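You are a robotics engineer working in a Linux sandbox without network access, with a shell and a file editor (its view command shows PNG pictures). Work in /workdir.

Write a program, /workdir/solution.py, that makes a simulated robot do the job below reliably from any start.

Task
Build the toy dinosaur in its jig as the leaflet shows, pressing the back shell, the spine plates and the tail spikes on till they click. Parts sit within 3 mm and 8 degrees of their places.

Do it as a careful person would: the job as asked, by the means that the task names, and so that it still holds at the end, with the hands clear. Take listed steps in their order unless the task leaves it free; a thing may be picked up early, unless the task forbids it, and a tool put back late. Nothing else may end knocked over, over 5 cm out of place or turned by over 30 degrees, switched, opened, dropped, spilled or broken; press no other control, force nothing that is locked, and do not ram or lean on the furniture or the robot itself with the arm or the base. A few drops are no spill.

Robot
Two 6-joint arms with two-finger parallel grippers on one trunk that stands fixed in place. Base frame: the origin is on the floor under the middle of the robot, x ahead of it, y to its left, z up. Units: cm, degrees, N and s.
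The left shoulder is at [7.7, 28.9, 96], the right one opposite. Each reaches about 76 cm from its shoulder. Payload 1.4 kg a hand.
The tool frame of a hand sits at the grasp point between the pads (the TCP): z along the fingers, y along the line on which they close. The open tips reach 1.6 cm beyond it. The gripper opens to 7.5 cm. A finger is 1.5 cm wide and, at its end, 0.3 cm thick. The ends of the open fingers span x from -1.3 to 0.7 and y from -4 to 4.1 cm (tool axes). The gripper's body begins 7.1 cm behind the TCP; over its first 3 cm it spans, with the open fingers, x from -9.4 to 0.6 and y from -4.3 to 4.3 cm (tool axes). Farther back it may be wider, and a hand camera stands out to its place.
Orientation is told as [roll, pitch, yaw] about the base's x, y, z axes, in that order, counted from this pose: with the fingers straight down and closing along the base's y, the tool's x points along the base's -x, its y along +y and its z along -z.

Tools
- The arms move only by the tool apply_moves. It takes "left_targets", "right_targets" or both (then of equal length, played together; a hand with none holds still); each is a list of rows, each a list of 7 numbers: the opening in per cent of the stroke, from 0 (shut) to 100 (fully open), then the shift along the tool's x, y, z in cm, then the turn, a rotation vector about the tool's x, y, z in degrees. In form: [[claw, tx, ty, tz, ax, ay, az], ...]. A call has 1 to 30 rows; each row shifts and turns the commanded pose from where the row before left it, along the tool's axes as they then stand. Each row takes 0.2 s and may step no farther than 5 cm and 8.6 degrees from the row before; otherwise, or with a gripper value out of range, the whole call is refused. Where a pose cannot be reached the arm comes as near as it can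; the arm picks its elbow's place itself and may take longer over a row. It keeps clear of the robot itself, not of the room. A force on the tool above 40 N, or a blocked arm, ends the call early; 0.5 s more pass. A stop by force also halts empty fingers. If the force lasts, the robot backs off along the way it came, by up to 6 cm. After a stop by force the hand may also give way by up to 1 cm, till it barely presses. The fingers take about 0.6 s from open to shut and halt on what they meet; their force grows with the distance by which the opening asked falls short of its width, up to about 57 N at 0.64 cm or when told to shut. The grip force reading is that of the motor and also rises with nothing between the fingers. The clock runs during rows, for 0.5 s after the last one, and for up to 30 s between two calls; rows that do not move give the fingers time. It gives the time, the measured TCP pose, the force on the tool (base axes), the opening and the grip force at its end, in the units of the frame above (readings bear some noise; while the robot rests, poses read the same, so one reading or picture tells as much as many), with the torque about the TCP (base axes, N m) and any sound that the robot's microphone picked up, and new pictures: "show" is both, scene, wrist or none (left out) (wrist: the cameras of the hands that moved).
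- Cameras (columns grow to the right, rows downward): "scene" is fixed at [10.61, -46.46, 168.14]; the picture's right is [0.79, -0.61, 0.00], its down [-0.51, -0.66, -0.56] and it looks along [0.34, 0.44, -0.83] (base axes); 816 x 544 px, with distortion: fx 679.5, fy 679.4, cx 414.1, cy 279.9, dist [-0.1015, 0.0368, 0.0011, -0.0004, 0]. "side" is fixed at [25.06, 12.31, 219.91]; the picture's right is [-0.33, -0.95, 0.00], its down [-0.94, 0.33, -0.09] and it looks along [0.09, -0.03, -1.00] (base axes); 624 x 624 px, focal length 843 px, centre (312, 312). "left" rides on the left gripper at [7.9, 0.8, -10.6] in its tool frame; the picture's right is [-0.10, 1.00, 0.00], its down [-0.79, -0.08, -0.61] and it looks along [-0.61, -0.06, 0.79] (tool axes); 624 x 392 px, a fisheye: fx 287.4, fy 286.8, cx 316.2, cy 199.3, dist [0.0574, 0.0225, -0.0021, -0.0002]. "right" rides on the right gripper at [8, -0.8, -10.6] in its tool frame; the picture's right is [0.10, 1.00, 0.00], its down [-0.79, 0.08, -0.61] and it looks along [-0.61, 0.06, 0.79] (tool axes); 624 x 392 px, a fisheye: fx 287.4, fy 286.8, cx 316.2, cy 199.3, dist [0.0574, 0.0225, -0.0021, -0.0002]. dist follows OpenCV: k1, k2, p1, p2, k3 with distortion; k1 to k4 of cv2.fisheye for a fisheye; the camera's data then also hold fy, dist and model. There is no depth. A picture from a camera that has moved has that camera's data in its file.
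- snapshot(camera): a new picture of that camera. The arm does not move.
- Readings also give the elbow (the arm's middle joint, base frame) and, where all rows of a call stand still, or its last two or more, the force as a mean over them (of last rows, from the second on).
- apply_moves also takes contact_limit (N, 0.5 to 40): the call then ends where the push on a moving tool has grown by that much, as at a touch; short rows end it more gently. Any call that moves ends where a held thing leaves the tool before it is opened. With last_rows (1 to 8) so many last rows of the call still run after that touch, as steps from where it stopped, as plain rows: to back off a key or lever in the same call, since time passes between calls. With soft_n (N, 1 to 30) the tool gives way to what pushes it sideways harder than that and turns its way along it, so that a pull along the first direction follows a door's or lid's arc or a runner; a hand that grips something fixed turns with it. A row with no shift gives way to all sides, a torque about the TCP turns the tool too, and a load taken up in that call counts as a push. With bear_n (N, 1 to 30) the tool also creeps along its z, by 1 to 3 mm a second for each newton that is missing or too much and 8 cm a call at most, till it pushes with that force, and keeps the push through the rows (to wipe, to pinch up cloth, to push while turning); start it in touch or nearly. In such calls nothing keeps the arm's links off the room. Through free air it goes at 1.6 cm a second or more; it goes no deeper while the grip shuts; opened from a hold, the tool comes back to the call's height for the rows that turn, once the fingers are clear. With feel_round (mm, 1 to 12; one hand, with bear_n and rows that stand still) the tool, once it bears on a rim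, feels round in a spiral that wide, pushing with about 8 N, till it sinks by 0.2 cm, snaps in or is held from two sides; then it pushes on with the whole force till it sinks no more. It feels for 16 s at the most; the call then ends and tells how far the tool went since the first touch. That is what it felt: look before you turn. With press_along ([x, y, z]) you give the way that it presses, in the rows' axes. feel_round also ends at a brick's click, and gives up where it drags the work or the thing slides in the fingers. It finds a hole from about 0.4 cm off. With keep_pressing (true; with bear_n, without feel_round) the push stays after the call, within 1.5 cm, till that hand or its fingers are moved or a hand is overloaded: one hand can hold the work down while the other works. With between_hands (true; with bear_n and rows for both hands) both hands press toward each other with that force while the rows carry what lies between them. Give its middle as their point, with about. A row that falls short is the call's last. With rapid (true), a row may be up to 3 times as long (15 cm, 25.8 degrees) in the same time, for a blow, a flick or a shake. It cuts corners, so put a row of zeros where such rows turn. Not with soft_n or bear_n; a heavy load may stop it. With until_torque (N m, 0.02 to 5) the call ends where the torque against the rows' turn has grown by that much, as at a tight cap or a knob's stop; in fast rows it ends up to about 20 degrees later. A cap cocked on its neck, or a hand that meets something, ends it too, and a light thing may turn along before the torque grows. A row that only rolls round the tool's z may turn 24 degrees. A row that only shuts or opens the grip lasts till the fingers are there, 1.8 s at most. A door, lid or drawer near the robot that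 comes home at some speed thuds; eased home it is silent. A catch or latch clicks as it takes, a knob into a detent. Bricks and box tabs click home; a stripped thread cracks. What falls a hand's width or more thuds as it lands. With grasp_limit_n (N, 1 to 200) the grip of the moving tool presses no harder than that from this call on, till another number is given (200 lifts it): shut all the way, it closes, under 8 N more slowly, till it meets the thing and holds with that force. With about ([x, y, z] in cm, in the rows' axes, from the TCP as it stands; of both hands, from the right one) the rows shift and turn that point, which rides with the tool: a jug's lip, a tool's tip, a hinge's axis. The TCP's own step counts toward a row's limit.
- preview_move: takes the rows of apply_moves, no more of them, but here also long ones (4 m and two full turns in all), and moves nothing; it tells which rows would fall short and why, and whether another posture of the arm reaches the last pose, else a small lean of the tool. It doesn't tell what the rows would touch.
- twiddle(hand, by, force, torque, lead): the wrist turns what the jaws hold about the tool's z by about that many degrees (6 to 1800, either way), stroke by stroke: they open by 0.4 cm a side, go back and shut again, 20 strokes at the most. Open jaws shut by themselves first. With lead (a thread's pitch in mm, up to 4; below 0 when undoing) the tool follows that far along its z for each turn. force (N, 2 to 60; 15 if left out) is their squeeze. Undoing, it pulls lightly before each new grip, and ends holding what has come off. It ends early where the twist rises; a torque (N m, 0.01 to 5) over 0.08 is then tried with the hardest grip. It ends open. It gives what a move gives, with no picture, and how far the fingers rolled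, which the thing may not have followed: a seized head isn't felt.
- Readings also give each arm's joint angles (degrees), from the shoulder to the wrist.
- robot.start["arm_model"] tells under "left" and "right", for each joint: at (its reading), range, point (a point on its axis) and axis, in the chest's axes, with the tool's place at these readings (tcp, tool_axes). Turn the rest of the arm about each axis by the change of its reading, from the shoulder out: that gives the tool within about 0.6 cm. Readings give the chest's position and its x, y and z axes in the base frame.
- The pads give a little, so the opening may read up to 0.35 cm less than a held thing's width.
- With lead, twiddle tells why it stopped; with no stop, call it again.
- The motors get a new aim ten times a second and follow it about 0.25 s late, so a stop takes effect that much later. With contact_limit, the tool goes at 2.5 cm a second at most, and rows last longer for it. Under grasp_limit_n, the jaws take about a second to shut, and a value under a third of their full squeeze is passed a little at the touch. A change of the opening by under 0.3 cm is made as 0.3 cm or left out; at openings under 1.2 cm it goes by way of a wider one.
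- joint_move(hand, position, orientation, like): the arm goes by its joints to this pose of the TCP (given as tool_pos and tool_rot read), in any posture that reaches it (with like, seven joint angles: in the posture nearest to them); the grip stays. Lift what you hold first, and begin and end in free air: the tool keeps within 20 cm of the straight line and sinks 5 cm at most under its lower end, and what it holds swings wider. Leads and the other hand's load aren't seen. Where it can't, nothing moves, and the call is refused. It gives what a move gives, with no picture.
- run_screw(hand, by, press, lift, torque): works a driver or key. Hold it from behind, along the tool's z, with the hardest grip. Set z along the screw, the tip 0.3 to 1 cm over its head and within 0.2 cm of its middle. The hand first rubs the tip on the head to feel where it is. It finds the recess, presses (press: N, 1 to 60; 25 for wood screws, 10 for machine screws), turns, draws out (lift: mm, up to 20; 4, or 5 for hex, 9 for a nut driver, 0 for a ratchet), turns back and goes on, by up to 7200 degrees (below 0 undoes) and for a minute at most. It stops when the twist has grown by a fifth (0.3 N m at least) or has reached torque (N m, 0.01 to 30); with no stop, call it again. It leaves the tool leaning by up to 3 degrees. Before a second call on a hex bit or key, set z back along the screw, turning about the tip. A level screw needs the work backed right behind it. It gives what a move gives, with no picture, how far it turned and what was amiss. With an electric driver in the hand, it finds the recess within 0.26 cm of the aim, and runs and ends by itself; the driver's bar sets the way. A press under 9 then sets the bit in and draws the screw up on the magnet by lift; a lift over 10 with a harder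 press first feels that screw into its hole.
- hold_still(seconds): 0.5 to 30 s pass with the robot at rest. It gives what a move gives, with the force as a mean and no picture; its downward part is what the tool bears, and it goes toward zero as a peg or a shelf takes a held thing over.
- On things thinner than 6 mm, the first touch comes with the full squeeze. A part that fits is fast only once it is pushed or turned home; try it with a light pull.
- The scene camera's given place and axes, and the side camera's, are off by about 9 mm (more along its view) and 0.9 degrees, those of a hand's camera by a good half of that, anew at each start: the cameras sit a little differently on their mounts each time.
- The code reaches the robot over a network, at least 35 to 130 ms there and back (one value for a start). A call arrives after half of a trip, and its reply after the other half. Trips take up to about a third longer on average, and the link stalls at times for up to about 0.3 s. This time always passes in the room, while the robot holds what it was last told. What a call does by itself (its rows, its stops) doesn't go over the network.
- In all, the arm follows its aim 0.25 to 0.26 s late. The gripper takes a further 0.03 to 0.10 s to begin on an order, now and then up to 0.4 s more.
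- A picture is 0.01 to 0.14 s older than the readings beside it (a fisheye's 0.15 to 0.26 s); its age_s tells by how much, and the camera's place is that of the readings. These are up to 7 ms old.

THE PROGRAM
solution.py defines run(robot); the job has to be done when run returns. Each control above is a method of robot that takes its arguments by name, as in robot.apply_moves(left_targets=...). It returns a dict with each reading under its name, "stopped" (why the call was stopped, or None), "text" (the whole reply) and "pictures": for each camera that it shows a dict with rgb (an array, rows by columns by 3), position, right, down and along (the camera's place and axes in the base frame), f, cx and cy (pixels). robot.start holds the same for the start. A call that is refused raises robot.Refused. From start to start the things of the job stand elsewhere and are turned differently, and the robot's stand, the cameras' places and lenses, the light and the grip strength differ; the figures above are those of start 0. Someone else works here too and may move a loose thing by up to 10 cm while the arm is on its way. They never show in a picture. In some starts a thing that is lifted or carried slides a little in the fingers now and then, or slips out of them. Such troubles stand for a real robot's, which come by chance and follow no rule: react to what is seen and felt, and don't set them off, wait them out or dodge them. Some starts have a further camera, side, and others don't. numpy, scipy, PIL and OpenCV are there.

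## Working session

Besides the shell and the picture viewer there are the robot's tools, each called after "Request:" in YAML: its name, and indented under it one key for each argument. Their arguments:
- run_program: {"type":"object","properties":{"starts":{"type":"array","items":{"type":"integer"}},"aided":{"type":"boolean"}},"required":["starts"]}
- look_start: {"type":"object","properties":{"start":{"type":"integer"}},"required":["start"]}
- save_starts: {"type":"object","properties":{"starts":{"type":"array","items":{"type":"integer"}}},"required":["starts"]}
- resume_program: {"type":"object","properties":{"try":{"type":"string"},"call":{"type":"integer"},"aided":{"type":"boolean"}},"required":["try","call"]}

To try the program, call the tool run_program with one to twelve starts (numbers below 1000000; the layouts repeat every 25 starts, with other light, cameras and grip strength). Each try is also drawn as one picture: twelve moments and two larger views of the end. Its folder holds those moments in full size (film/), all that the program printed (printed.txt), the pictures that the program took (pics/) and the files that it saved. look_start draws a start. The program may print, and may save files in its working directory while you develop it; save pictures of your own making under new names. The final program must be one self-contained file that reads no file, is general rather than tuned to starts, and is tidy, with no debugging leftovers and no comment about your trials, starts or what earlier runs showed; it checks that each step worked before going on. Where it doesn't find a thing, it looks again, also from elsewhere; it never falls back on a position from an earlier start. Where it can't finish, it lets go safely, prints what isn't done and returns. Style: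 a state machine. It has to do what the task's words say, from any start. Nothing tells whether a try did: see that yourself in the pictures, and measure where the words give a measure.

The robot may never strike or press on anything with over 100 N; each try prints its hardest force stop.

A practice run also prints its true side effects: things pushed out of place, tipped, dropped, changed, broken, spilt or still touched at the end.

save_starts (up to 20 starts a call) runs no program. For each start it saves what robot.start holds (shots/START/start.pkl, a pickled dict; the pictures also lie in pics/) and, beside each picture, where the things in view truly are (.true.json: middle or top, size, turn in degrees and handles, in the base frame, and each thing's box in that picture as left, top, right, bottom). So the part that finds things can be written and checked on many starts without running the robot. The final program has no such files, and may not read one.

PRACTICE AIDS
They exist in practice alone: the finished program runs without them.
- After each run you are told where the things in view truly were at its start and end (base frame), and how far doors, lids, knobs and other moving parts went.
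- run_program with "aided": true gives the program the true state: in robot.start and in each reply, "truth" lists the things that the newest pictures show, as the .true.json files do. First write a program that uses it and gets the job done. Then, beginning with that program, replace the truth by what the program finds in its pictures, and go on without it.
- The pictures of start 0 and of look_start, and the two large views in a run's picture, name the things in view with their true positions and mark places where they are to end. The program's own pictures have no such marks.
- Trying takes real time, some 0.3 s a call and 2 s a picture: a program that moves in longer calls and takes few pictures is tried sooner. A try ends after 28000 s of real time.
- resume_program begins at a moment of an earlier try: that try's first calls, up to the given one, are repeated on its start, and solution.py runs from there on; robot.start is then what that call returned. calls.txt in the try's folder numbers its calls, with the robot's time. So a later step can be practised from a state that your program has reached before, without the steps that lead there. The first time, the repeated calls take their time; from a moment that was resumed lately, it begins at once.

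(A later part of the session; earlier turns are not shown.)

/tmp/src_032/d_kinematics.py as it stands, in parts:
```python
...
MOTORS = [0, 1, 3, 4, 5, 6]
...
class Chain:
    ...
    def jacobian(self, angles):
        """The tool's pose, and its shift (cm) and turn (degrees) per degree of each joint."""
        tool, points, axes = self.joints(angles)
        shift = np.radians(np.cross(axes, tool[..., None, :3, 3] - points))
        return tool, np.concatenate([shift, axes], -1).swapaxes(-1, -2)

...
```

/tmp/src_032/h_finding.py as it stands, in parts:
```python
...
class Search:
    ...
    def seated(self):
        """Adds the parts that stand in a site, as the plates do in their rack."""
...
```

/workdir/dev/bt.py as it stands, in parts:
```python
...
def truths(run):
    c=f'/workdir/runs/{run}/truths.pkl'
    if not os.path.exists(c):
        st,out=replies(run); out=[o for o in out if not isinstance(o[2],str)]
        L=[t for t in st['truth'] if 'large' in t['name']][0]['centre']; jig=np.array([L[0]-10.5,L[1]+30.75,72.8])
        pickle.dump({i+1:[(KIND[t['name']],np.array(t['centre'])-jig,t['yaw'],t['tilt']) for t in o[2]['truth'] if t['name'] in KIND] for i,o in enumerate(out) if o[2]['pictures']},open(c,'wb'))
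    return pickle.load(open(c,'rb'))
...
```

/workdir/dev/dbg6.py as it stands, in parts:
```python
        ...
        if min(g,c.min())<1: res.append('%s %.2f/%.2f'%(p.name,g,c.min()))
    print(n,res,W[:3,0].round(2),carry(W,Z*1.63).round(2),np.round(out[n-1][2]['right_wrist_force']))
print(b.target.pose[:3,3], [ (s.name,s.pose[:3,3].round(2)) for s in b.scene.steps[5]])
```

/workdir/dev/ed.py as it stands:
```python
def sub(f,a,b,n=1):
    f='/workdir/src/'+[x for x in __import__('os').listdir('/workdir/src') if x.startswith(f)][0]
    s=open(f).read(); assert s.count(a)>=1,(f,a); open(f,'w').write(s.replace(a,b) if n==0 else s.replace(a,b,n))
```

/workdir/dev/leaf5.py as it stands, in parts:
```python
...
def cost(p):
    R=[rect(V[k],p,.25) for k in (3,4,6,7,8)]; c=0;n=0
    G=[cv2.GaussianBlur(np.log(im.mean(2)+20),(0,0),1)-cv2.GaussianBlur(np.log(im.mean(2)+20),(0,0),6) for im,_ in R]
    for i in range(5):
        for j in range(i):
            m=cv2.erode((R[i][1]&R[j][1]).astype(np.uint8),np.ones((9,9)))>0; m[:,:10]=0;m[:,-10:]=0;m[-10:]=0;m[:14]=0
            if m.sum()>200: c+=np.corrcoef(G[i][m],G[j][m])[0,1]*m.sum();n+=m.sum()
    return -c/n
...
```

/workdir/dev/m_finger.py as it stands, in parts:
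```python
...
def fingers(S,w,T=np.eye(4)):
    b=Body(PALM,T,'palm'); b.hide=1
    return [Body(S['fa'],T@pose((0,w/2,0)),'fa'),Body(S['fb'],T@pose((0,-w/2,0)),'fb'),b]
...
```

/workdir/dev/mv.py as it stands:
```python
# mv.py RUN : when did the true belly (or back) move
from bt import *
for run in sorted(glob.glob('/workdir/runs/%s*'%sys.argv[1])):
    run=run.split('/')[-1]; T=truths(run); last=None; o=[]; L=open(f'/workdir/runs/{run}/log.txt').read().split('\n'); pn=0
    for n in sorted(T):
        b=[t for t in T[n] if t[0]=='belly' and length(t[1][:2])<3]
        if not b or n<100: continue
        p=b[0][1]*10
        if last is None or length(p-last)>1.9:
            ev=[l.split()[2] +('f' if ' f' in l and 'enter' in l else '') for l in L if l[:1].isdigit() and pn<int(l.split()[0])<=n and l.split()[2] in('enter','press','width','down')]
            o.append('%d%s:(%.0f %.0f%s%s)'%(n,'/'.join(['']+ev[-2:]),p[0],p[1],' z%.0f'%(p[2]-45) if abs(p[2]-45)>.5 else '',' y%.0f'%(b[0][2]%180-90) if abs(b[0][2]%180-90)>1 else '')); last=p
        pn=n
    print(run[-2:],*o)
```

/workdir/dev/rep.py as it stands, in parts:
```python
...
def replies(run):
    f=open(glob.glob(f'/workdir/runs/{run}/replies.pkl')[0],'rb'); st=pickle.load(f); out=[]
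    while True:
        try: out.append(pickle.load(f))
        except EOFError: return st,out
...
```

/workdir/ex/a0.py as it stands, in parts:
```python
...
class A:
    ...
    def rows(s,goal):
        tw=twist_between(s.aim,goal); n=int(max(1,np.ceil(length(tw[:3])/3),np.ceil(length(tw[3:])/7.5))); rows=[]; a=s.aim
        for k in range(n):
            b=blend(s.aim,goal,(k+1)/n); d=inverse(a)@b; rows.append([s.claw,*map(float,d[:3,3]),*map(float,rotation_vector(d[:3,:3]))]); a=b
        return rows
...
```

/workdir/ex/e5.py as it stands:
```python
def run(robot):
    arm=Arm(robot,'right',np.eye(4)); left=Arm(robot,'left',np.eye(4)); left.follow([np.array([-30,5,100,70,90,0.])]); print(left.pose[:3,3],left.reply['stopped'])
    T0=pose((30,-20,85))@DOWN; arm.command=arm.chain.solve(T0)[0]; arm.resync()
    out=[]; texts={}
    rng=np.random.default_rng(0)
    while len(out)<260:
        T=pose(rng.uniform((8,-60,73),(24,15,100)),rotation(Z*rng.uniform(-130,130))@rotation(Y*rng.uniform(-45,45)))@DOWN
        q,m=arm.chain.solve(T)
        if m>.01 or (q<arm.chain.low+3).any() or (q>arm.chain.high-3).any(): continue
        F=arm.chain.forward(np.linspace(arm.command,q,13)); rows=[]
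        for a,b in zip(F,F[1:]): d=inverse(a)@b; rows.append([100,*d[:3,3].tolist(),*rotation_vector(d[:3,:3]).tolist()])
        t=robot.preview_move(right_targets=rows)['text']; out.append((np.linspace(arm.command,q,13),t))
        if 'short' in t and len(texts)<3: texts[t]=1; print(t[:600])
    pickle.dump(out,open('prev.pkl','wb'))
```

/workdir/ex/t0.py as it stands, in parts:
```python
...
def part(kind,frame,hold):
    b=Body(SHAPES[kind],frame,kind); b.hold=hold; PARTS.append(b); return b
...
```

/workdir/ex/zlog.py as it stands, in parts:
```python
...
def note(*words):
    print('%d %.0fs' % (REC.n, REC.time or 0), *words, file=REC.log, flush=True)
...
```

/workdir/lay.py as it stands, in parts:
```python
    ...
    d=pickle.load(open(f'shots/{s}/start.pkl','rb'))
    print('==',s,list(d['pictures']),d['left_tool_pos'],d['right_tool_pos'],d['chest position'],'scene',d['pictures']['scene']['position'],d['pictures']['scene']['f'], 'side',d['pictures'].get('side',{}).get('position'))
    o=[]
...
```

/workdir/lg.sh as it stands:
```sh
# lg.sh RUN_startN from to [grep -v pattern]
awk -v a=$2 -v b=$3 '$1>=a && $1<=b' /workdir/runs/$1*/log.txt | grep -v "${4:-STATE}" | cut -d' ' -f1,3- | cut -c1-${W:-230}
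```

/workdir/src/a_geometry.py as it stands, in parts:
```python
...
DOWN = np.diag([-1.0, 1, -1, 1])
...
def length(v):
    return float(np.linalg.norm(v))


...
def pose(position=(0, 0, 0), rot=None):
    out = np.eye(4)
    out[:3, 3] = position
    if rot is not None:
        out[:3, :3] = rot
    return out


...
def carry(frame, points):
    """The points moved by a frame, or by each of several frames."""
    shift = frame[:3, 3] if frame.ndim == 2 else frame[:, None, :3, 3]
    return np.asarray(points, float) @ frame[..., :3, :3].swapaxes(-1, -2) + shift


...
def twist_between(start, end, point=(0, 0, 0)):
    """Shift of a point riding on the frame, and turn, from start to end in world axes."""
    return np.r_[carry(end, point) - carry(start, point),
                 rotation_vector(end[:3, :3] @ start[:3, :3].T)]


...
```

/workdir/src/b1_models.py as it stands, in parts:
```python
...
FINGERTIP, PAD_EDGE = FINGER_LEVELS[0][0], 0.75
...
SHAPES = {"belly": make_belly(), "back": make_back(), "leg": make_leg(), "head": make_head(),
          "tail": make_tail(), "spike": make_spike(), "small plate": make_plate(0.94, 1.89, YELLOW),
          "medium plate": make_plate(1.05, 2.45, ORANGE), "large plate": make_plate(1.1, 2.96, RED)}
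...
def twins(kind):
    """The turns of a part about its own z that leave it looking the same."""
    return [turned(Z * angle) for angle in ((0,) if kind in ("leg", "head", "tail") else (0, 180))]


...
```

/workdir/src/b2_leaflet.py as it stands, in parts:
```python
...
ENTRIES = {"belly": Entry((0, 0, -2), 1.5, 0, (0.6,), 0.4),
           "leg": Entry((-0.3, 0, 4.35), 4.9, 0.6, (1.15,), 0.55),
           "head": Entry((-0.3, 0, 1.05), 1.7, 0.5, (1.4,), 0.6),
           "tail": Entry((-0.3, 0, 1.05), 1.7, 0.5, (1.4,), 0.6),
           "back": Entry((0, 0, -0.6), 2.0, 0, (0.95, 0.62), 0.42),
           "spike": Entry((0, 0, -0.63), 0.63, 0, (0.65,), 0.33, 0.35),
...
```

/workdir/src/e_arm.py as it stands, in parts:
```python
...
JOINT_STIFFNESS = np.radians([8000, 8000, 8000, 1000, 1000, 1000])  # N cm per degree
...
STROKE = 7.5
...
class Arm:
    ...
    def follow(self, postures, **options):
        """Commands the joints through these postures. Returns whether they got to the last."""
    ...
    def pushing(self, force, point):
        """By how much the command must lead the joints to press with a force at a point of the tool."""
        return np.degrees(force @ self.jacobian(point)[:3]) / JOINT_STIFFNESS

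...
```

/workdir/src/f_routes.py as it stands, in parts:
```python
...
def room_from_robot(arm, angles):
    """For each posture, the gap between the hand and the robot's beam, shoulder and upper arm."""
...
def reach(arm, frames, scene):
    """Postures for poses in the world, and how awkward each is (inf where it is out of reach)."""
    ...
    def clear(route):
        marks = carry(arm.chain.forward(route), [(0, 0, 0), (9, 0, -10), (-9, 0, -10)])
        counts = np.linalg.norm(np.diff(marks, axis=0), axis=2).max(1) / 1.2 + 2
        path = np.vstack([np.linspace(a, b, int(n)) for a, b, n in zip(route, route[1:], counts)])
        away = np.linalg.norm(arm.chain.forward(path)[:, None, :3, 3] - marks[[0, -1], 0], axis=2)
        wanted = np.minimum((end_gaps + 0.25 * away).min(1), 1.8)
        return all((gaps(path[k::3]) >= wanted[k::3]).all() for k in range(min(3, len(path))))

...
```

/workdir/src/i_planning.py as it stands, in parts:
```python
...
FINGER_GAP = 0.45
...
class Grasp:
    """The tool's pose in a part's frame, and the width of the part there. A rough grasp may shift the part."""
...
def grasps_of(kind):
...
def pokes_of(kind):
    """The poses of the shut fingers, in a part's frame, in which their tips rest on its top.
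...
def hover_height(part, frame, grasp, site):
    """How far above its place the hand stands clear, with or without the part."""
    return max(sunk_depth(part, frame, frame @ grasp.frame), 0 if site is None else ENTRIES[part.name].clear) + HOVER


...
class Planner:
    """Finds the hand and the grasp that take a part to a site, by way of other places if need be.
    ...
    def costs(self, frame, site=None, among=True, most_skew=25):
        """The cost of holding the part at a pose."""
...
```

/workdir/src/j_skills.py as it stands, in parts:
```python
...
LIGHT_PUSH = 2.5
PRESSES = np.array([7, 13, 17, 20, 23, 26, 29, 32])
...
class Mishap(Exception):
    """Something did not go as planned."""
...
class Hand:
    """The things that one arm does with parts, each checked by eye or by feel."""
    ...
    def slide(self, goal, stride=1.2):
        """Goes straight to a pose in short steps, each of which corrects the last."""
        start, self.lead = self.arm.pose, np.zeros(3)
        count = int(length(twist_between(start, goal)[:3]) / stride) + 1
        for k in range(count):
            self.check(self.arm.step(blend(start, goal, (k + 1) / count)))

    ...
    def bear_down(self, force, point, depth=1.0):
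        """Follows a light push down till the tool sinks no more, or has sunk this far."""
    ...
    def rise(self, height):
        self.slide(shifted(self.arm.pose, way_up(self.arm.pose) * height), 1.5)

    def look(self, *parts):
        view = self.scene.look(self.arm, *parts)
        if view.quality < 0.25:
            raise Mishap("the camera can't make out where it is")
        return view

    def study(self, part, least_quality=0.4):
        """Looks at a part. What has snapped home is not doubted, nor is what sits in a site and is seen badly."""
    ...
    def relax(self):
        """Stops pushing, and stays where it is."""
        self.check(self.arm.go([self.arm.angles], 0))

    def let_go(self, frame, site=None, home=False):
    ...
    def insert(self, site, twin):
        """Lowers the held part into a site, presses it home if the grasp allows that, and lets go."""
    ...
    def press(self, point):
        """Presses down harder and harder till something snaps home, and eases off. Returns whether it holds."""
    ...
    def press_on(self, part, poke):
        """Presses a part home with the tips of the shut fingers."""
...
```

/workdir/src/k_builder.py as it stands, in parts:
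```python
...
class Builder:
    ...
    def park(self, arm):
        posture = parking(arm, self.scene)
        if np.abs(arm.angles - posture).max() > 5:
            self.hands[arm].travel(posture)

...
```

```bash
cd /workdir && cat /tmp/bash_jobs.1000/6f4ab4ef4a91/stdout | tail -n +9; W=230 bash lg.sh 033_start31 1416 1700 "STATE\|lower\|  held\|look#.* \[[^|]*|[^|]*\]$" | head -50
```

```text
32 moves 27 90s he:r4>l0 ba:~l12>l2[47s] sm:r8 me:r9>l1 la:r11>l2 me:r4 sm:r4 sm:r15>l3 me:r11>r3 sm:r11>r3 sp:r9 sp:r11 sp:~r25>r11[14s] sp:NONEtail spike[10.51 -0.9   1.41]
25 moves 28 140s le:l9>r2 le:~l17>l11>l3[29s] he:r4>l0 sm:r6 sp:r15>r11[31s] sp:r12 sp:~r32>r16>r11[39s] sp:~r19>r10[18s]
33 moves 33 142s le:l4 le:l6>l2 le:l13>l8>l2[29s] ba:~l25>l2[40s] sm:r9>l1 me:r9>l1 la:r11>l1 me:r9>l1 sm:r4 sm:r15>l3 me:r11>r3 sm:r11>r3 sp:r11 sp:r11 sp:r18>r11[21s] sp:~l29>r10[18s]
26 moves 26 133s le:l6>l2 le:l5 ba:l7>l2[12s] sp:r18>r11[28s] sp:r17>r11[28s] sp:r17>r11[28s] sp:r19>r10[18s]
34 moves 27 138s he:l5 ta:~r10>r0[22s] ba:l8>l2 sp:r21>r16>r12[45s] sp:l16>l11[23s] sp:r18>r12[15s] sp:~l22>l11[10s]
27 moves 32 102s le:l4 le:l6>l2 le:l13>r5 he:r4>l0 ba:l16>l4 sm:r4 me:r9>r3 la:r11>r3 sm:r20 me:r10>r2 sm:r10>r1 sp:r16>r11[26s] sp:r12 sp:~r26>r16>r11[31s] sp:~r28>r10[12s]
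37 moves 24 63s le:l4 he:r7>l0 ba:l7>l2 sm:r9>l2 sp:l12 sp:r12 sp:r12 sp:r14>r10[27s]
28 moves 26 91s le:l6>l2 le:l7>l2 le:l6>l1 ba:l6 sp:r10 sp:r12 sp:~r25>l15>l11[37s] sp:~r19>r11[23s]
38 moves 25 109s le:l4 le:l6>r2 le:~l56>r1[32s] ba:l6>r2[15s] sp:r11 sp:r11 sp:r16>r11[24s] sp:~r23>r11[17s]
29 moves 26 104s le:l6>l2 le:l5>l1 he:r4>l0[9s] ba:l4 sp:r10 sp:r15>l11[27s] sp:~r25>r11[16s] sp:~r25>r10[22s]
45 moves 26 141s le:l4 le:~l8>l1[44s] he:r5>l1 sp:r12 sp:l16>l11[30s] sp:r20>r11[14s] sp:~r30>l17>l11[27s]
30 moves 28 179s le:l5 le:l6>l2 le:l8>l2 he:l5 ba:~l13>l2[44s] sm:r4 la:r6 sm:r12>l2 me:r5 sm:r4 sp:r15>r11[37s] sp:r16>r11[26s] sp:~r17>r11[31s] sp:~r21>r10[19s]
31 moves 23 81s ba:l7 sm:r5 sp:r11 sp:r15>r11[26s] sp:~r24>r11[18s] sp:~r17>r10[18s]
46 moves 36 246s le:l8>l2[11s] le:~l53>l7>l3[34s] he:r4>l0 ta:~r13>l2[21s] ba:~l12>l2[53s] sm:r10>l1 me:r11>l1 la:r11>l2 me:r12>r5 sm:r6 sm:r15>l3 me:r11>r3 sm:r11>r3 sp:r9 sp:r15>r11[37s] sp:r16>r11[40s] sp:r15>r10[22s]
47 moves 28 210s le:l6>l2[10s] le:l6>l2 le:~l21>l1[56s] he:r61>l3[48s] ba:l6 sm:l4 la:r5 me:r4 sm:r9>l3 sp:l11 sp:~l22>l11[24s] sp:~r20>r11[23s] sp:~l21>r10[24s]
1416 PLAN tail spike right cost 10.6 from [-13.8 -27.7   0.6] to tail spike [-0. -0.  0.]  [[0.0, 1.0, 0.0], [0.87, 0.0, -0.5], [-1.11, 0.0, 1.56]]
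1438   at grasp [0.3 -0.3 1.0|-0.5 -0.1 -0.2]
1440   width 1.06 of 1.2 force 55.5
1441   grasp [-1.6 0.0 1.1|0.1 -0.7 -0.8] glimpse [-0.1 -0.0 -0.0|-0.0 -1.9 0.2]
1450   EXAMINE 2 0.55 [0.2 0.1 -0.4|-0.1 0.5 0.5] [0.55 0.54 0.54 0.54 0.54 0.54]
1472   enter 0,3,11 -2,3,-1 > [0.6 0.3 0.8|-0.1 -0.5 -0.1] -35 b8 b8 [0.6 0.3 0.8|-0.1 -0.5 -0.1] 2.6
1474   seat [-0.2 0.2 2.1|0.1 -0.9 -1.0] axes [ 1.  -0.3  0. ]
1477   ! apply_moves None snap 
1477   press 17 [-6.2 -1.5 -9.7|-0.4 1.7 0.5] [2.1, 0.7, 15.6] ['snap']
1488 PLAN tail spike right cost 14.8 from [ -6.1 -39.3   0.6] to None [-13.  -25.    0.6]  [[0.0, 1.0, 0.0], [1.0, 0.0, 0.0], [-1.28, 0.0, 0.82]]
1491 MISHAP the spike is not where it should be
1498 PLAN tail spike right cost 15.8 from [ -8.9 -31.5   0.6] to None [-10.5 -29.    0.6]  [[0.0, 1.0, 0.0], [0.99, 0.0, 0.13], [-1.27, 0.0, 0.65]]
1512   at grasp [0.1 0.1 0.4|-0.3 -0.0 -0.1]
1513   width 1.06 of 1.2 force 54.9
1514   grasp [0.0 -0.2 0.2|0.0 -0.0 0.1] glimpse [-0.1 -0.0 0.2|0.1 1.2 0.1]
1525   down [0.0 -0.3 -0.6|0.1 -0.3 -0.1]
1531 PLAN tail spike right cost 15.8 from [-10.5 -27.8   0.6] to None [-13.  -21.    0.6]  [[0.0, 1.0, 0.0], [0.99, 0.0, 0.13], [-1.27, 0.0, 0.65]]
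1545   at grasp [0.3 -0.4 0.0|0.3 -0.1 0.1]
1546   width 1.06 of 1.2 force 55.3
1547   grasp [-0.2 -0.1 0.1|-0.0 0.1 -0.5] glimpse [-0.0 0.0 0.1|0.0 -0.1 0.0]
1558   down [-0.9 0.1 0.2|0.0 -0.2 0.3]
1564 PLAN tail spike right cost 10.5 from [-13.1 -20.    0.6] to tail spike [-0.  0.  0.]  [[0.0, 1.0, 0.0], [0.87, 0.0, -0.5], [-1.11, 0.0, 1.56]]
1585   at grasp [-0.0 -0.1 0.8|-0.8 -0.4 -0.0]
1587   width 1.06 of 1.2 force 55.6
1588   grasp [-1.0 -0.1 1.0|-0.4 -0.8 -0.4] glimpse [-0.1 0.0 0.1|0.0 -1.8 0.2]
1597   EXAMINE 2 0.66 [-0.3 0.1 0.3|-0.1 -0.4 0.3] [0.65 0.64 0.65 0.65 0.66 0.65]
1617   enter -2,3,17 -1,-2,-3 > [1.9 -2.3 0.5|-0.3 -0.9 -0.7] -46 b5 b5 [1.9 -2.3 0.5|-0.3 -0.9 -0.7] 5.3
1619   seat [-0.5 -0.4 1.4|-0.3 -1.3 -1.4] axes [ 1.  -0.3  0. ]
1622   ! apply_moves None snap 
1622   press 17 [-5.4 -0.8 -8.6|-0.5 1.6 0.7] [-0.2, 0.9, 16.4] ['snap']
1633 PLAN tail spike right cost 23.7 from [ 12.9 -50.6  -0.2] to None [-10.  -32.8   0.6] rough [[0.07, -0.96, -0.27], [0.97, 0.0, 0.26], [-1.24, -0.0, -0.13]]
1643   at grasp [-2.0 0.2 -3.7|0.1 0.4 0.1]
1644   width 1.12 of 1.4153148315010415 force 15.4
1645   grasp [0.1 -2.3 -3.4|0.4 0.0 0.1] 
1659   down [0.2 0.7 2.6|-0.0 -0.0 0.1]
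1668 found [] missing ['spike']
1671 found [('spike', array([-10.4, -31. ,   0.6]), np.float64(0.82))] missing []
1671 PLAN tail spike right cost 15.8 from [-10.4 -31.    0.6] to None [-13.  -21.    0.6]  [[0.0, 1.0, 0.0], [0.99, 0.0, 0.13], [-1.27, 0.0, 0.65]]
1685   at grasp [-2.1 -0.9 -0.5|-0.6 0.3 0.1]
1686   width 1.06 of 1.2 force 55.0
1687   grasp [-0.4 -0.3 -0.5|-0.1 -0.3 1.5] glimpse [-0.2 0.0 0.4|-0.0 2.7 -0.1]
1698   down [-0.6 -0.2 0.4|0.1 0.2 -0.0]
```

```bash
cd /workdir && W=230 bash lg.sh 033_start31 1700 1830 "STATE\|lower\|  held\|look#.* \[[^|]*|[^|]*\]$\|at grasp\|  width" | head -34; cd dev; python3 mv.py 033_start31 2>&1 | tail -5
```

```text
1705 PLAN tail spike right cost 10.5 from [-13.  -19.9   0.6] to tail spike [-0.  0.  0.]  [[0.0, 1.0, 0.0], [0.87, 0.0, -0.5], [-1.11, 0.0, 1.56]]
1729   grasp [-0.2 -0.0 1.4|-0.3 -0.2 0.0] glimpse [0.0 -0.0 -0.1|0.1 -0.8 0.1]
1738   EXAMINE 2 0.55 [-0.8 -0.1 0.0|0.1 4.9 -0.5] [0.55 0.55 0.55 0.54 0.55 0.53]
1758   enter 1,-4,10 2,-7,1 > [0.9 -0.1 1.7|-0.2 -0.8 -0.2] -41 b17 b17 [0.9 -0.1 1.7|-0.2 -0.8 -0.2] 3.8
1760   seat [0.5 0.1 2.2|-0.2 -0.9 0.7] axes [ 1.  0. -0.]
1763   ! apply_moves stopped in row 2 (right hand): the arm was blocked; the commanded pose is now the measured one snap 
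1763   press 0 [-1.5 -1.0 -1.7|-0.3 0.2 0.2] [-1.0, 0.4, 3.8] ['snap']
1770 PLAN tail spike right cost 17.3 from [ 13.4 -35.9   0.6] to None [-10.  -20.8   0.6] rough [[-0.0, -1.0, -0.0], [1.0, -0.0, -0.09], [-1.27, 0.0, 0.31]]
1787   grasp [1.0 -0.2 -0.7|-0.5 0.2 -0.6] 
1798   down [-0.8 -0.1 0.1|-0.2 -0.3 -0.2]
1806 found [] missing ['spike']
1809 found [('spike', array([-10.6, -19.9,   0.6]), np.float64(0.85))] missing []
1809 PLAN tail spike right cost 15.5 from [-10.6 -19.9   0.6] to None [-12.5 -20.8   0.6]  [[0.0, 1.0, 0.0], [0.99, 0.0, 0.13], [-1.27, 0.0, 0.65]]
1828   grasp [-0.4 0.1 -0.0|-0.9 0.1 -0.6] glimpse [0.3 -0.1 -0.5|0.0 0.9 -0.0]
31
```

```bash
cd /workdir && W=230 bash lg.sh 033_start31 1830 1935 "STATE\|lower\|  held\|look#.* \[[^|]*|[^|]*\]$\|at grasp\|  width" | head -24; cd dev; python3 - <<'E'
from bt import *
T=truths('033_start31') if 0 else None
st,out=replies('033_start31'); out=[o for o in out if not isinstance(o[2],str)]; last=None
for i,o in enumerate(out):
    if o[2]['pictures']:
        b=[t for t in o[2]['truth'] if 'back' in t['name']]
        if b and (last is None or length(np.array(b[0]['centre'])-last)>.15): last=np.array(b[0]['centre']); print(i+1417,last,b[0]['yaw'],b[0]['tilt'])
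E
```

```text
1839   down [-0.8 -0.7 -0.3|0.2 0.1 0.2]
1845 PLAN tail spike right cost 10.2 from [-13.  -20.1   0.6] to tail spike [ 0. -0.  0.]  [[0.0, 1.0, 0.0], [0.87, 0.0, -0.5], [-1.11, 0.0, 1.56]]
1871   grasp [-1.6 -0.1 1.0|-0.5 -0.9 0.1] glimpse [0.2 -0.0 -0.5|-0.0 -2.1 0.2]
1880   EXAMINE 2 0.55 [-1.2 0.1 0.6|0.3 5.3 -0.4] [0.54 0.54 0.56 0.55 0.55 0.55]
1903   enter -7,7,9 -12,4,4 > [-0.1 0.7 1.8|0.1 -0.8 0.2] -36 b18 b18 [-0.1 0.7 1.8|0.1 -0.8 0.2] 4.1
1905   seat [2.3 1.4 2.7|0.3 -1.3 0.2] axes [ 0.9  0.5 -0. ]
1907   ! apply_moves stopped in row 3 (right hand): the arm was blocked; the commanded pose is now the measured one None 
1907   press 0 [-0.6 0.1 0.5|-0.1 -0.3 0.1] [0.0, -0.3, 2.9] []
1419 [46.   4.9 80.2] -91.0 0
1905 [46.   4.7 80.2] -90.0 0
1952 [45.8  4.3 82.2] -92.0 11
1963 [45.9  4.3 80.3] -92.0 1
1995 [45.9  4.5 80.3] -91.0 0
2000 [45.8  4.4 82.2] -92.0 11
2012 [33.2  7.7 78.7] -57.0 8
2026 [32.8  6.7 78.2] -56.0 14
2063 [32.8  6.  79. ] -47.0 3
2072 [32.   6.4 78.3] -44.0 15
2087 [31.6  7.  78.4] -43.0 13
2092 [29.1 11.2 77.5] -30.0 13
2109 [24.6 13.7 76.3] -21.0 13
```

```bash
cd /workdir && W=210 bash lg.sh 033_start31 1905 2010 "STATE\|lower\|at grasp\|  width" | head -30; cd dev; python3 - <<'E'
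from rep import *
st,out=replies('033_start31'); out=[o for o in out if not isinstance(o[2],str)]
for n in list(range(1474,1482))+list(range(1760,1765))+list(range(1904,1916)):
    o=out[n-1417]; r=o[2]; rows=np.array(o[1].get('right_targets',[[0]*7])); print(n,len(rows),np.abs(rows[:,1:]).sum(0).round(1),r['right_tool_pos'],np.array(r['right_joint angles'])[MOTORS].round(0),r['right_wrist_force'],r.get('heard'),(r['stopped'] or '')[:45])
E
```

```text
1905  look#1905 0.60 [0.8 -0.0 0.3|0.0 -0.0 -0.2] | tail 0.66 [-1.3 -0.5 0.1|0.5 -1.1 -0.1] | belly 0.66 [0.8 0.6 -0.1|0.2 -0.1 -0.6]
1905   seat [2.3 1.4 2.7|0.3 -1.3 0.2] axes [ 0.9  0.5 -0. ]
1907   ! apply_moves stopped in row 3 (right hand): the arm was blocked; the commanded pose is now the measured one None 
1907   press 0 [-0.6 0.1 0.5|-0.1 -0.3 0.1] [0.0, -0.3, 2.9] []
1912  look#1912 0.57 [-0.7 0.0 -0.7|-0.0 0.1 0.5] | tail 0.66 [-0.8 -1.5 -0.1|-0.4 1.5 0.2] | belly 0.67 [-1.3 -0.1 0.2|-0.7 0.1 1.0]
1912   held 0.34 [0.6 -0.0 -0.6|0.1 -2.7 0.0] w 1.06
1920  look#1920 0.61 [0.7 0.6 0.1|0.1 0.0 -0.1] | tail 0.69 [1.7 0.9 -0.0|0.1 -0.3 -0.1] | belly 0.74 [1.0 -0.8 -0.1|0.4 -0.0 -0.3]
1943   enter 7,2,5 6,2,2 > [-0.6 -0.6 6.6|1.0 -0.6 -0.1] -38 b62 f-3,-5,-3(12) f-29,24,-32(17) b27 [-6.2 -1.1 0.6|2.1 1.4 1.0] 2.6
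1945  look#1945 0.60 [1.3 -0.0 -0.1|-0.0 -0.1 -0.1] | tail 0.63 [-4.8 -2.3 0.5|0.2 -4.2 -1.2] | belly 0.65 [0.6 -0.0 -0.0|-0.1 -0.1 -1.7]
1945   seat [2.0 1.6 2.9|2.2 1.0 2.2] axes [ 0.9  0.5 -0. ]
1947   ! apply_moves stopped in row 3 (right hand): the arm was blocked; the commanded pose is now the measured one None 
1947   press 0 [0.6 -0.4 0.7|0.1 -0.4 -0.0] [0.2, 1.0, 2.3] []
1952  look#1952 0.43 [0.0 0.0 0.0|0.0 0.0 0.0] | tail 0.05 [0.0 0.0 0.0|0.0 0.0 0.0]
1952   held 0.31 [-0.0 0.1 0.3|0.1 -1.4 -0.1] w 1.06
1963  look#1963 0.59 [-0.3 0.6 -0.6|0.0 0.2 0.1] | tail 0.13 [0.0 0.0 0.0|0.0 0.0 0.0] | belly 0.61 [-1.9 -3.7 0.2|-1.2 0.7 -0.7]
1993   enter 5,-0,5 8,3,-4 > [1.7 0.5 2.0|1.1 -2.0 0.0] -53 b19 b19 [2.3 0.8 1.9|1.3 -2.2 0.0] 2.7
1995  look#1995 0.57 [0.9 0.6 -0.2|-0.0 -0.0 -0.0] | tail 0.47 [0.1 -1.4 0.3|0.1 0.2 0.5] | belly 0.68 [1.8 2.6 -0.2|1.1 -0.6 0.8]
1995   seat [5.0 3.0 4.3|1.6 -3.0 -0.5] axes [ 0.9  0.5 -0. ]
2000  look#2000 0.37 [0.0 0.0 0.0|0.0 0.0 0.0] | tail 0.07 [0.0 0.0 0.0|0.0 0.0 0.0]
2000   held 0.31 [-0.1 0.1 0.2|0.1 -1.0 -0.2] w 1.06
2002  look#2002 0.37 [0.0 0.0 0.0|0.0 0.0 0.0]
2003  look#2003 0.40 [0.0 0.0 0.0|0.0 0.0 0.0]
2004   EXAMINE 2 0.39 [2.4 -0.2 -2.4|0.0 -5.1 0.0] [0.39 0.38 0.34 0.38 0.39 0.38]
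2004 MISHAP the spike has slid in the fingers
2010 REPLAN cost 52.3 to None [-10.   -4.8   0.8]
1474 1 [0. 0. 0. 0. 0. 0.] [45.52, -8.95, 80.6] [ 41.  32. 127. -26. 135.  38.] [-0.3, 0.2, 3.1] None 
1475 3 [4.3 2.4 0.2 1.9 7.2 6.5] [45.39, -8.87, 80.29] [ 41.  33. 127. -26. 134.  38.] [1.9, 1.5, 7.3] None 
1476 3 [3.7 2.  0.1 1.8 6.4 5.3] [45.16, -8.86, 79.99] [ 41.  33. 127. -26. 134.  38.] [1.2, 0.0, 12.6] None 
1477 2 [2.5 1.3 0.1 1.3 4.3 3.4] [44.96, -9.05, 79.64] [ 41.  33. 127. -26. 134.  38.] [2.1, 0.7, 15.6] snap 
1478 1 [2.9 1.6 0.1 2.  5.  4.5] [45.19, -8.96, 79.92] [ 41.  33. 127. -26. 134.  38.] [0.7, -0.1, 13.0] None 
1479 2 [3.5 1.6 0.1 1.6 5.7 4.6] [45.3, -8.86, 80.17] [ 41.  33. 127. -26. 134.  38.] [-1.4, -1.6, 9.3] None 
1480 1 [2.7 1.3 0.1 1.1 4.5 3.9] [45.4, -8.93, 80.36] [ 41.  33. 127. -26. 134.  39.] [1.0, 1.8, 3.6] None 
1481 1 [1.5 0.6 0.  0.4 2.5 2.3] [45.45, -8.92, 80.45] [ 41.  33. 127. -27. 135.  39.] [-0.1, 0.0, 1.8] None 
1760 1 [0. 0. 0. 0. 0. 0.] [43.67, -9.53, 80.7] [ 39.  32. 142. -56. 124.  20.] [0.3, 0.0, 1.8] None 
1761 3 [5.1 2.  0.9 1.6 9.4 6.2] [43.46, -9.47, 80.43] [ 39.  32. 142. -55. 123.  20.] [0.4, -0.4, 6.4] None 
1762 3 [4.4 1.6 0.7 1.4 8.1 5.1] [43.31, -9.55, 80.04] [ 39.  32. 142. -55. 123.  20.] [0.4, 0.6, 13.9] None 
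1763 2 [3.  1.  0.4 0.9 5.5 3.3] [43.53, -9.59, 80.54] [ 39.  32. 142. -56. 123.  20.] [-1.0, 0.4, 3.8] snap stopped in row 2 (right hand): the arm was bl
1764 1 [0.2 0.1 0.  0.3 0.1 0.2] [43.48, -9.48, 80.53] [ 39.  32. 142. -56. 123.  20.] [-0.7, -0.7, 3.5] None 
1904 1 [0.4 0.  0.  0.  0.8 0.1] [43.85, -12.82, 80.62] [ 21.  32. 150. -69.  80.  -2.] [0.4, -0.1, 3.7] None 
1905 1 [0. 0. 0. 0. 0. 0.] [43.85, -12.82, 80.62] [ 21.  32. 150. -69.  81.  -2.] [-1.3, -0.1, 2.7] None 
1906 3 [ 6.1  0.4  1.5  0.1 12.3  1.7] [43.73, -12.89, 80.33] [ 21.  32. 150. -68.  81.  -2.] [-0.7, 0.7, 6.8] None 
1907 3 [ 5.3  0.3  1.2  0.1 10.5  1.4] [43.75, -12.73, 80.67] [ 21.  32. 150. -69.  80.  -3.] [0.0, -0.3, 2.9] None stopped in row 3 (right hand): the arm was bl
1908 1 [0.6 0.3 0.1 1.2 2.  0.3] [43.82, -12.88, 80.63] [ 21.  32. 150. -70.  81.  -3.] [0.9, -1.0, 2.6] None 
1909 1 [1.4 0.2 0.4 0.8 0.9 0.1] [43.98, -13.03, 81.53] [ 21.  30. 151. -69.  82.  -3.] [2.8, -0.3, -4.5] None 
1910 1 [0.8 0.2 0.2 0.9 0.1 0.1] [44.03, -13.03, 82.36] [ 21.  27. 151. -66.  82.  -3.] [1.0, 1.1, -3.8] None 
1911 6 [3.5 0.2 1.1 1.3 2.  1.2] [43.91, -13.03, 85.68] [ 21.  16. 149. -51.  81.  -2.] [-1.5, 0.0, -3.0] None 
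1912 1 [0. 0. 0. 0. 0. 0.] [43.92, -13.04, 85.69] [ 21.  16. 149. -51.  81.  -2.] [-0.6, -0.1, -3.2] None 
1913 1 [2.5 0.1 0.2 0.2 1.7 0.4] [43.61, -13.15, 84.27] [ 21.  19. 150. -55.  81.  -2.] [1.0, 1.2, 2.6] None 
1914 1 [0.9 0.1 0.3 0.1 0.1 0. ] [43.49, -13.23, 83.16] [ 21.  22. 150. -58.  81.  -2.] [-0.2, 1.6, 3.1] None 
1915 1 [0.7 0.1 0.4 0.1 0.3 0.2] [43.5, -13.35, 82.31] [ 20.  24. 150. -60.  81.  -2.] [0.0, 0.5, 3.0] None 
```

```bash
cd /workdir && cat > /tmp/e3.py <<'E'
import sys; sys.path.insert(0,'/workdir/dev')
from ed import sub
sub('j','''    def take(self, part, grasp):
        """Picks a part up."""
''','''    def grab(self, part, grasp):
        """Shuts the fingers on a part."""
''')
sub('j','''        self.rise(1.0)
        self.rise(hover - 1.0)
''','''
    def take(self, part, grasp):
        """Picks a part up."""
        site, hover = part.site, hover_height(part, part.pose, grasp, part.site)
        self.grab(part, grasp)
        if not self.draw_out(site):
            self.let_go(part.pose, site)
            raise Mishap(f"the {part.name} is jammed")
        self.rise(hover - 1.5)

    def draw_out(self, site):
        """Lifts the held part a little. If what it sat on comes along, puts both back and returns False."""
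        start = self.arm.pose
        self.rise(1.5)
        if site is None or site.host is None:
            return True
        host = site.host.part.root
        before = host.quality
        self.look(host)
        if host.quality > min(0.5 * before, 0.3) or before < 0.35:
            return True
        note('  CAME ALONG')  # dev
        self.slide(start, 0.5)
        return False
''')
sub('j','''        presses = 2 * (site.kind == part.name and site.snaps and self.grip_width < 1.5)
''','''        presses = 2 * (site.kind == part.name != "back" and site.snaps)
''')
sub('j','''            if arm.snapped or inside and (not presses or self.press(carry(arm.grasp, ENTRIES[part.name].key))):
                break
            presses -= inside
            self.relax()
            self.rise(1.5)
''','''            if inside and presses:
                presses, inside = presses - 1, self.press(carry(arm.grasp, ENTRIES[part.name].key))
                self.relax()
            if inside or arm.snapped or not self.draw_out(site):
                break
''')
sub('j','''            note('  enter', *self.trace, 'HIGH')  # dev
''','''            note('  enter', *self.trace, 'HIGH')  # dev
            self.relax()
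''')
sub('j','''        """Presses down harder and harder till something snaps home, and eases off. Returns whether it holds."""
        arm, resting, start, before = self.arm, self.arm.command, self.arm.angles, self.arm.pose
        commands = resting + np.outer(PRESSES, arm.pushing(-Z, point))
        force = 0
        for force, command in zip(PRESSES[room_from_robot(arm, commands) > -0.3], commands):
            if not arm.follow([command] * 2):
                force = 0
                break
            if arm.snapped or length(twist_between(before, arm.pose, point)[:3]) > 0.7 + 0.04 * force:
                break
''','''        """Presses down harder and harder till something snaps home, and eases off.

        Returns False if the part can't be in its seat: it slid off, or it bore a push that must have snapped it.
        """
        arm, resting, start, before = self.arm, self.arm.command, self.arm.angles, self.arm.pose
        commands = resting + np.outer(PRESSES, arm.pushing(-Z, point))
        force, slid = 0, False
        for force, command in zip(PRESSES[room_from_robot(arm, commands) > -0.3], commands):
            if not arm.follow([command] * 2):
                force = 0
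                break
            slid = length(twist_between(before, arm.pose, point)[:3]) > 0.7 + 0.04 * force
            if arm.snapped or slid:
                break
''')
sub('j','''        return arm.snapped

''','''        return arm.snapped or not slid and force < 23

    def press_in(self, part, grasp):
        """Grips a part that sits loose in its site, and presses it home."""
        arm, site = self.arm, part.site
        arm.sounds.clear()
        self.grab(part, grasp)
        key = carry(arm.grasp, ENTRIES[part.name].key)
        self.bear_down(LIGHT_PUSH, key, 0.3)
        self.press(key)
        self.let_go(part.pose, site, arm.snapped)
        self.study(part)

''')
sub('j','''        """Presses a part home with the tips of the shut fingers."""''','''        """Presses the back shell home with the tips of the shut fingers."""''')
sub('j','''        part.site.done = self.press(point)
''','''        self.press(point)
        part.site.done = arm.snapped
''')
sub('i','''def pokes_of(kind):
    """The poses of the shut fingers, in a part's frame, in which their tips rest on its top.

    On the back shell they lie across the middle slot; where they lean, their lower corner rests in it.
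    """
    top, pokes = pose(Z * SHAPES[kind].bounds[1, 2]), []
    for yaw, pitch in itertools.product(range(0, 360, 15), (0, -10, 10, -20, 20, -30, 30, -40, 40)):
        if 45 <= yaw % 180 <= 135 if kind == "back" else abs(pitch) <= 20:
            tool = turned(Z * yaw) @ turned(Y * pitch) @ DOWN
            tip = Z * FINGERTIP - X * PAD_EDGE * np.sign(tool[2, 0]) * (kind == "back" and pitch != 0)
            pokes.append(Grasp(top @ tool @ pose(-tip), 0))
    return pokes
''','''def make_pokes():
    """The poses in which the shut fingers rest across the back shell's middle slot; if they lean, on their corner."""
    top, pokes = pose(Z * SHAPES["back"].bounds[1, 2]), []
    for yaw, pitch in itertools.product([*range(45, 136, 15), *range(225, 316, 15)], range(-40, 41, 10)):
        tool = turned(Z * yaw) @ turned(Y * pitch) @ DOWN
        pokes.append(Grasp(top @ tool @ pose(X * PAD_EDGE * np.sign(tool[2, 0].round(3)) - Z * FINGERTIP), 0))
    return pokes
''')
sub('i','''                    cost[live] += reach(arm, frames, self.scene)[1] * (1.5 - height)
''','''                    angles, awkward = reach(arm, frames, self.scene)
                    cost[live] += awkward * (1.5 - height)
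                    if site is not None and site.snaps and site.kind == self.part.name != "back" and not height:
                        cost[live] += np.maximum(arm.give(angles) * SNAP_FORCE - MOST_GIVE, 0)
''')
sub('i','REGRASP_COST = 4.0\n','''REGRASP_COST = 4.0
SNAP_FORCE = 18
MOST_GIVE = 10  # the robot stops where the command leads the tool by much more than this
''')
sub('e','''    def swinging(''','''    def give(self, postures):
        """For each posture, by how far the command must lead the tool for each newton that it presses down."""
        shifts = self.chain.jacobian(postures)[1][:, :3]
        return np.linalg.norm((shifts * (np.degrees(shifts[:, 2]) / JOINT_STIFFNESS)[:, None]).sum(2), axis=1)

    def swinging(''')
sub('k','''        if seated is not None and seated.name == self.target.kind and self.may_press and (
                self.setbacks > 3 or not self.target.rolls):
''','''        if seated is not None and seated.name == self.target.kind and self.may_press:
''')
sub('k','''        """Presses the part that sits loose in the target with the fingertips."""
        part, self.may_press = self.target.part, False
        planner = Planner(self.scene, self.arms, part, pokes_of(part.name))
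        move = planner.move(planner.costs(part.pose), None, part.pose)
        if np.isfinite(move.cost):
            self.park(move.arm.partner)
            self.hands[move.arm].press_on(part, move.grasp)
''','''        """Presses home the part that sits loose in the target."""
        part, self.may_press = self.target.part, False
        poke = part.name == "back"
        grasps = make_pokes() if poke else [grasp.turned(turn) for grasp in grasps_of(part.name)
                                            for turn in twins(part.name) if grasp.frame[2, 2] < -0.5]
        planner = Planner(self.scene, self.arms, part, grasps)
        move = planner.move(planner.costs(part.pose, None if poke else self.target), None, part.pose)
        note('PRESS', move.arm.side, 'cost %.1f' % move.cost, move.grasp.frame[:3].T.round(2).tolist()[1:])  # dev
        if np.isfinite(move.cost):
            self.park(move.arm.partner)
            (Hand.press_on if poke else Hand.press_in)(self.hands[move.arm], part, move.grasp)
''')
sub('i','''        self.opening = min(max(width + 2 * FINGER_GAP, 1.5), STROKE)
''','''        self.opening = min(max(width + 2 * FINGER_GAP, 1.5), STROKE)

    def turned(self, turn):
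        return Grasp(turn @ self.frame, self.width, self.penalty, self.rough)
''')
sub('i','''        turns = [turned(Z * yaw) for yaw in range(0, 360, 15)] if self.part.name == "spike" else twins(self.part.name)
        return [site.pose @ turn for turn in turns]
''','''        return [site.pose @ turn for turn in twins(self.part.name)]
''')
sub('b1','''    return [turned(Z * angle) for angle in ((0,) if kind in ("leg", "head", "tail") else (0, 180))]
''','''    step = 15 if kind == "spike" else 360 if kind in ("leg", "head", "tail") else 180
    return [turned(Z * angle) for angle in range(0, 360, step)]
''')
E
python3 /tmp/e3.py; grep -n "twins(" src/*.py | cut -c1-170; grep -n "def jacobian" -A8 src/d_kinematics.py; cat src/h_finding.py | sed -n 1,132p
```

```text
src/b1_models.py:198:def twins(kind):
src/b1_models.py:206:    turn = min(length(twist_between(frame @ twin, other)[3:]) for twin in twins(kind))
src/i_planning.py:172:        return [site.pose @ turn for turn in twins(self.part.name)]
src/k_builder.py:134:                                            for turn in twins(part.name) if grasp.frame[2, 2] < -0.5]
50:    def jacobian(self, angles):
51-        """The tool's pose, and its shift (cm) and turn (degrees) per degree of each joint."""
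52-        tool, points, axes = self.joints(angles)
53-        shift = np.radians(np.cross(axes, tool[..., None, :3, 3] - points))
54-        return tool, np.concatenate([shift, axes], -1).swapaxes(-1, -2)
55-
56-    def solve(self, goal, angles=None, limits=None, turn_weight=0.3):
57-        """Joint angles for the goal, and by how much (about in cm) they miss it."""
58-        if angles is None:


# ---------------------------------------------------------------- finding parts

class Search:
    """Explains the coloured patches in some views by the parts that are still missing."""

    def __init__(self, scene, views):
        self.scene, self.views = scene, views
        self.backdrops = {view: self.backdrop(view) for view in views}
        self.evidence = functools.cache(self.evidence)

    def backdrop(self, view):
        """Masks of where a view shows the table's working area, the white things on it, and the mat."""
        rays = view.rays(np.mgrid[1:view.size[0]:3, 1:view.size[1]:3].T.reshape(-1, 2))
        _, paint, which = first_hit([self.scene.leaflet, *self.scene.bench], view.eye, rays)
        x, y, _ = (view.eye + rays * (2 - view.eye[2]) / np.minimum(rays[:, 2:], -1e-3)).T
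        x0, x1, y0, y1 = TABLE_EDGES
        masks = (x < x0) | (x > x1) | (y < y0) | (y > y1) | (which == 0), paint == WHITE, paint == MAT
        away, white, mat = (cv2.dilate(cv2.resize(np.uint8(mask).reshape(-1, (view.size[0] + 1) // 3), tuple(view.size)),
                                       np.ones((5, 5))) > 0 for mask in masks)
        return view.open_pixels & ~away, white, mat

    def evidence(self, view, paint):
        """Per pixel: 1 if it shows the paint and no known part does, -1 if surely not, else 0."""
        area, white, mat = self.backdrops[view]
        shows = view.paints == paint
        if paint == CREAM:
            shows |= (view.paints == GLARE) & mat & ~white
        shows = cv2.morphologyEx(np.uint8(shows), cv2.MORPH_OPEN, np.ones((3, 3))) > 0
        parts = [part for part in self.scene.parts if part.pose is not None and view.faces(part, 200)]
        known = cv2.dilate(view.covered_by([part for part in parts if part.paint == paint]), np.ones((5, 5))) > 0
        hidden = white | (view.covered_by(parts) > 0) | (view.paints == GLARE)
        if paint == CREAM:
            hidden |= mat & (view.paints != MAT)
        return np.select([~area | known, shows, hidden], [0, 1, 0], -1).astype(np.float32)

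    def patches(self, paint, least_area):
        """(view, pixel, area in square cm) of the unexplained patches of a paint, the plainest first."""
        found = []
        for view in self.views:
            evidence = self.evidence(view, paint)
            count, labels, stats, middles = cv2.connectedComponentsWithStats(np.uint8(evidence > 0))
            cut = np.bincount(labels[cv2.erode(np.abs(evidence), np.ones((3, 3))) == 0], minlength=count)
            for size, middle, cut_off in list(zip(stats[:, 4], middles, cut))[1:]:
                distance = length(view.on_level(middle, 1) - view.eye)
                area = size * (distance / view.focal[0]) ** 2
                if size > 25 and distance < 50 and least_area < area < 160:
                    found.append((distance * (1 + 0.5 * cut_off / size ** 0.5), view, middle, area))
        return [patch[1:] for patch in sorted(found, key=lambda patch: patch[0])]

    def guesses(self, view, pixel, kind):
        """(score, pose) of a part's resting poses whose silhouette best fits a patch."""
        shape, ground = SHAPES[kind], self.scene.ground(view.on_level(pixel, 1))[0]
        zoom = min(1, 16 * length(view.on_level(pixel, 1) - view.eye) / (shape.radius * view.focal[0]))
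        warp = np.c_[np.eye(2) * zoom, 36 - pixel * zoom]
        evidence = cv2.warpAffine(cv2.GaussianBlur(self.evidence(view, shape.paints[0]), (0, 0), 0.4 / zoom), warp, (73, 73))
        found = []
        for down in RESTS[kind]:
            lying = turned(turn_onto(down, -Z)) @ pose(-shape.centre)
            height = ground - carry(lying, shape.corners)[:, 2].min()
            frames = np.array([turned(Z * yaw) @ lying for yaw in range(0, 360, 15)])
            silhouettes = (view.project(carry(frames, shape.corners) + view.on_level(pixel, height)) - pixel) * zoom + 23
            for frame, corners in zip(frames, silhouettes):
                inside = fill_silhouette(np.zeros((47, 47), np.float32), shape, corners)
                template = 1.7 * inside - 0.7 * cv2.dilate(inside, np.ones((5, 5)))
                _, score, _, spot = cv2.minMaxLoc(cv2.matchTemplate(evidence, template, cv2.TM_CCORR))
                centre = view.on_level(pixel + (np.array(spot) - 13) / zoom, height)
                found.append((score / np.abs(template).sum(), shifted(frame, centre)))
        return found

    def agreement(self, part):
        """How far the part's silhouette shows its paint in all the views, from -1 to 1."""
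        total = weight = 0
        for view in self.views:
            if view.faces(part):
                inside = self.evidence(view, part.paint)[cv2.erode(view.covered_by([part]), np.ones((3, 3))) > 0]
                total, weight = total + inside.sum(), weight + np.abs(inside).sum() + 0.05 * len(inside)
        return total / max(weight, 20)

    def candidates(self, view, pixel, kinds):
        """(score, part) for the likeliest explanations of a patch."""
        tried, found = [], []
        ranked = sorted(((score, kind, frame) for kind in kinds for score, frame in self.guesses(view, pixel, kind)),
                        key=lambda guess: -guess[0])
        for score, kind, frame in ranked:
            if score < max(0.25, ranked[0][0] - 0.15) or len(found) == 8:
                break
            if not any(kind == other and mismatch(kind, frame, done)[1] < 25 for other, done in tried):
                tried.append((kind, frame))
                part = Part(kind, frame)
                self.scene.measure(part, [view], (8, 4))
                quality = self.scene.measure(part, self.views, (10, 5))
                found.append((min(quality + 0.2, 1) * self.agreement(part) + 0.3 * (quality - 0.8), part))
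        return found

    def seated(self):
        """Adds the parts that stand in a site, as the plates do in their rack."""
        for site in self.scene.sites:
            parts = [Part(kind, site.pose) for kind in self.scene.missing() if site.takes(kind)]
            part = max(parts, key=self.agreement, default=None)
            if part is not None and self.agreement(part) > 0.6:
                part.move_to(site.pose, site)
                self.scene.parts.append(part)
                self.evidence.cache_clear()

    def run(self):
        """Adds the parts that are found to the scene, the surest first, and returns the loose ones."""
        self.seated()
        added, studied = [], {}
        for bar, paint in itertools.product((0.75, 0.6, 0.4), (GREEN, TEAL, YELLOW, ORANGE, RED, CREAM)):
            while kinds := [kind for kind in self.scene.missing() if SHAPES[kind].paints[0] == paint]:
                part = self.best(kinds, bar, studied)
                if part is None:
                    break
                self.scene.parts.append(part)
                self.evidence.cache_clear()
                added.append(part)
        return added

    def best(self, kinds, bar, studied):
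        """A part of one of these kinds that explains some patch with a score over the bar."""
        for view, pixel, area in self.patches(SHAPES[kinds[0]].paints[0], 0.4):
            fitting = [kind for kind in kinds if 0.12 < area / SHAPES[kind].radius ** 2 < 6]
            key = view, *pixel, *fitting
            if key not in studied:
                studied[key] = self.candidates(view, pixel, fitting) if fitting else []
            for score, part in sorted(studied[key], key=lambda candidate: -candidate[0]):
                if score > bar and self.agreement(part) > bar and not self.scene.overlaps(part):
                    part.score = score; part.rivals = [(p.name, round(s, 2)) for s, p in studied[key] if p is not part and (p.name != part.name or mismatch(p.name, p.pose, part.pose)[1] > 20)]  # dev
                    return part
        return None
```

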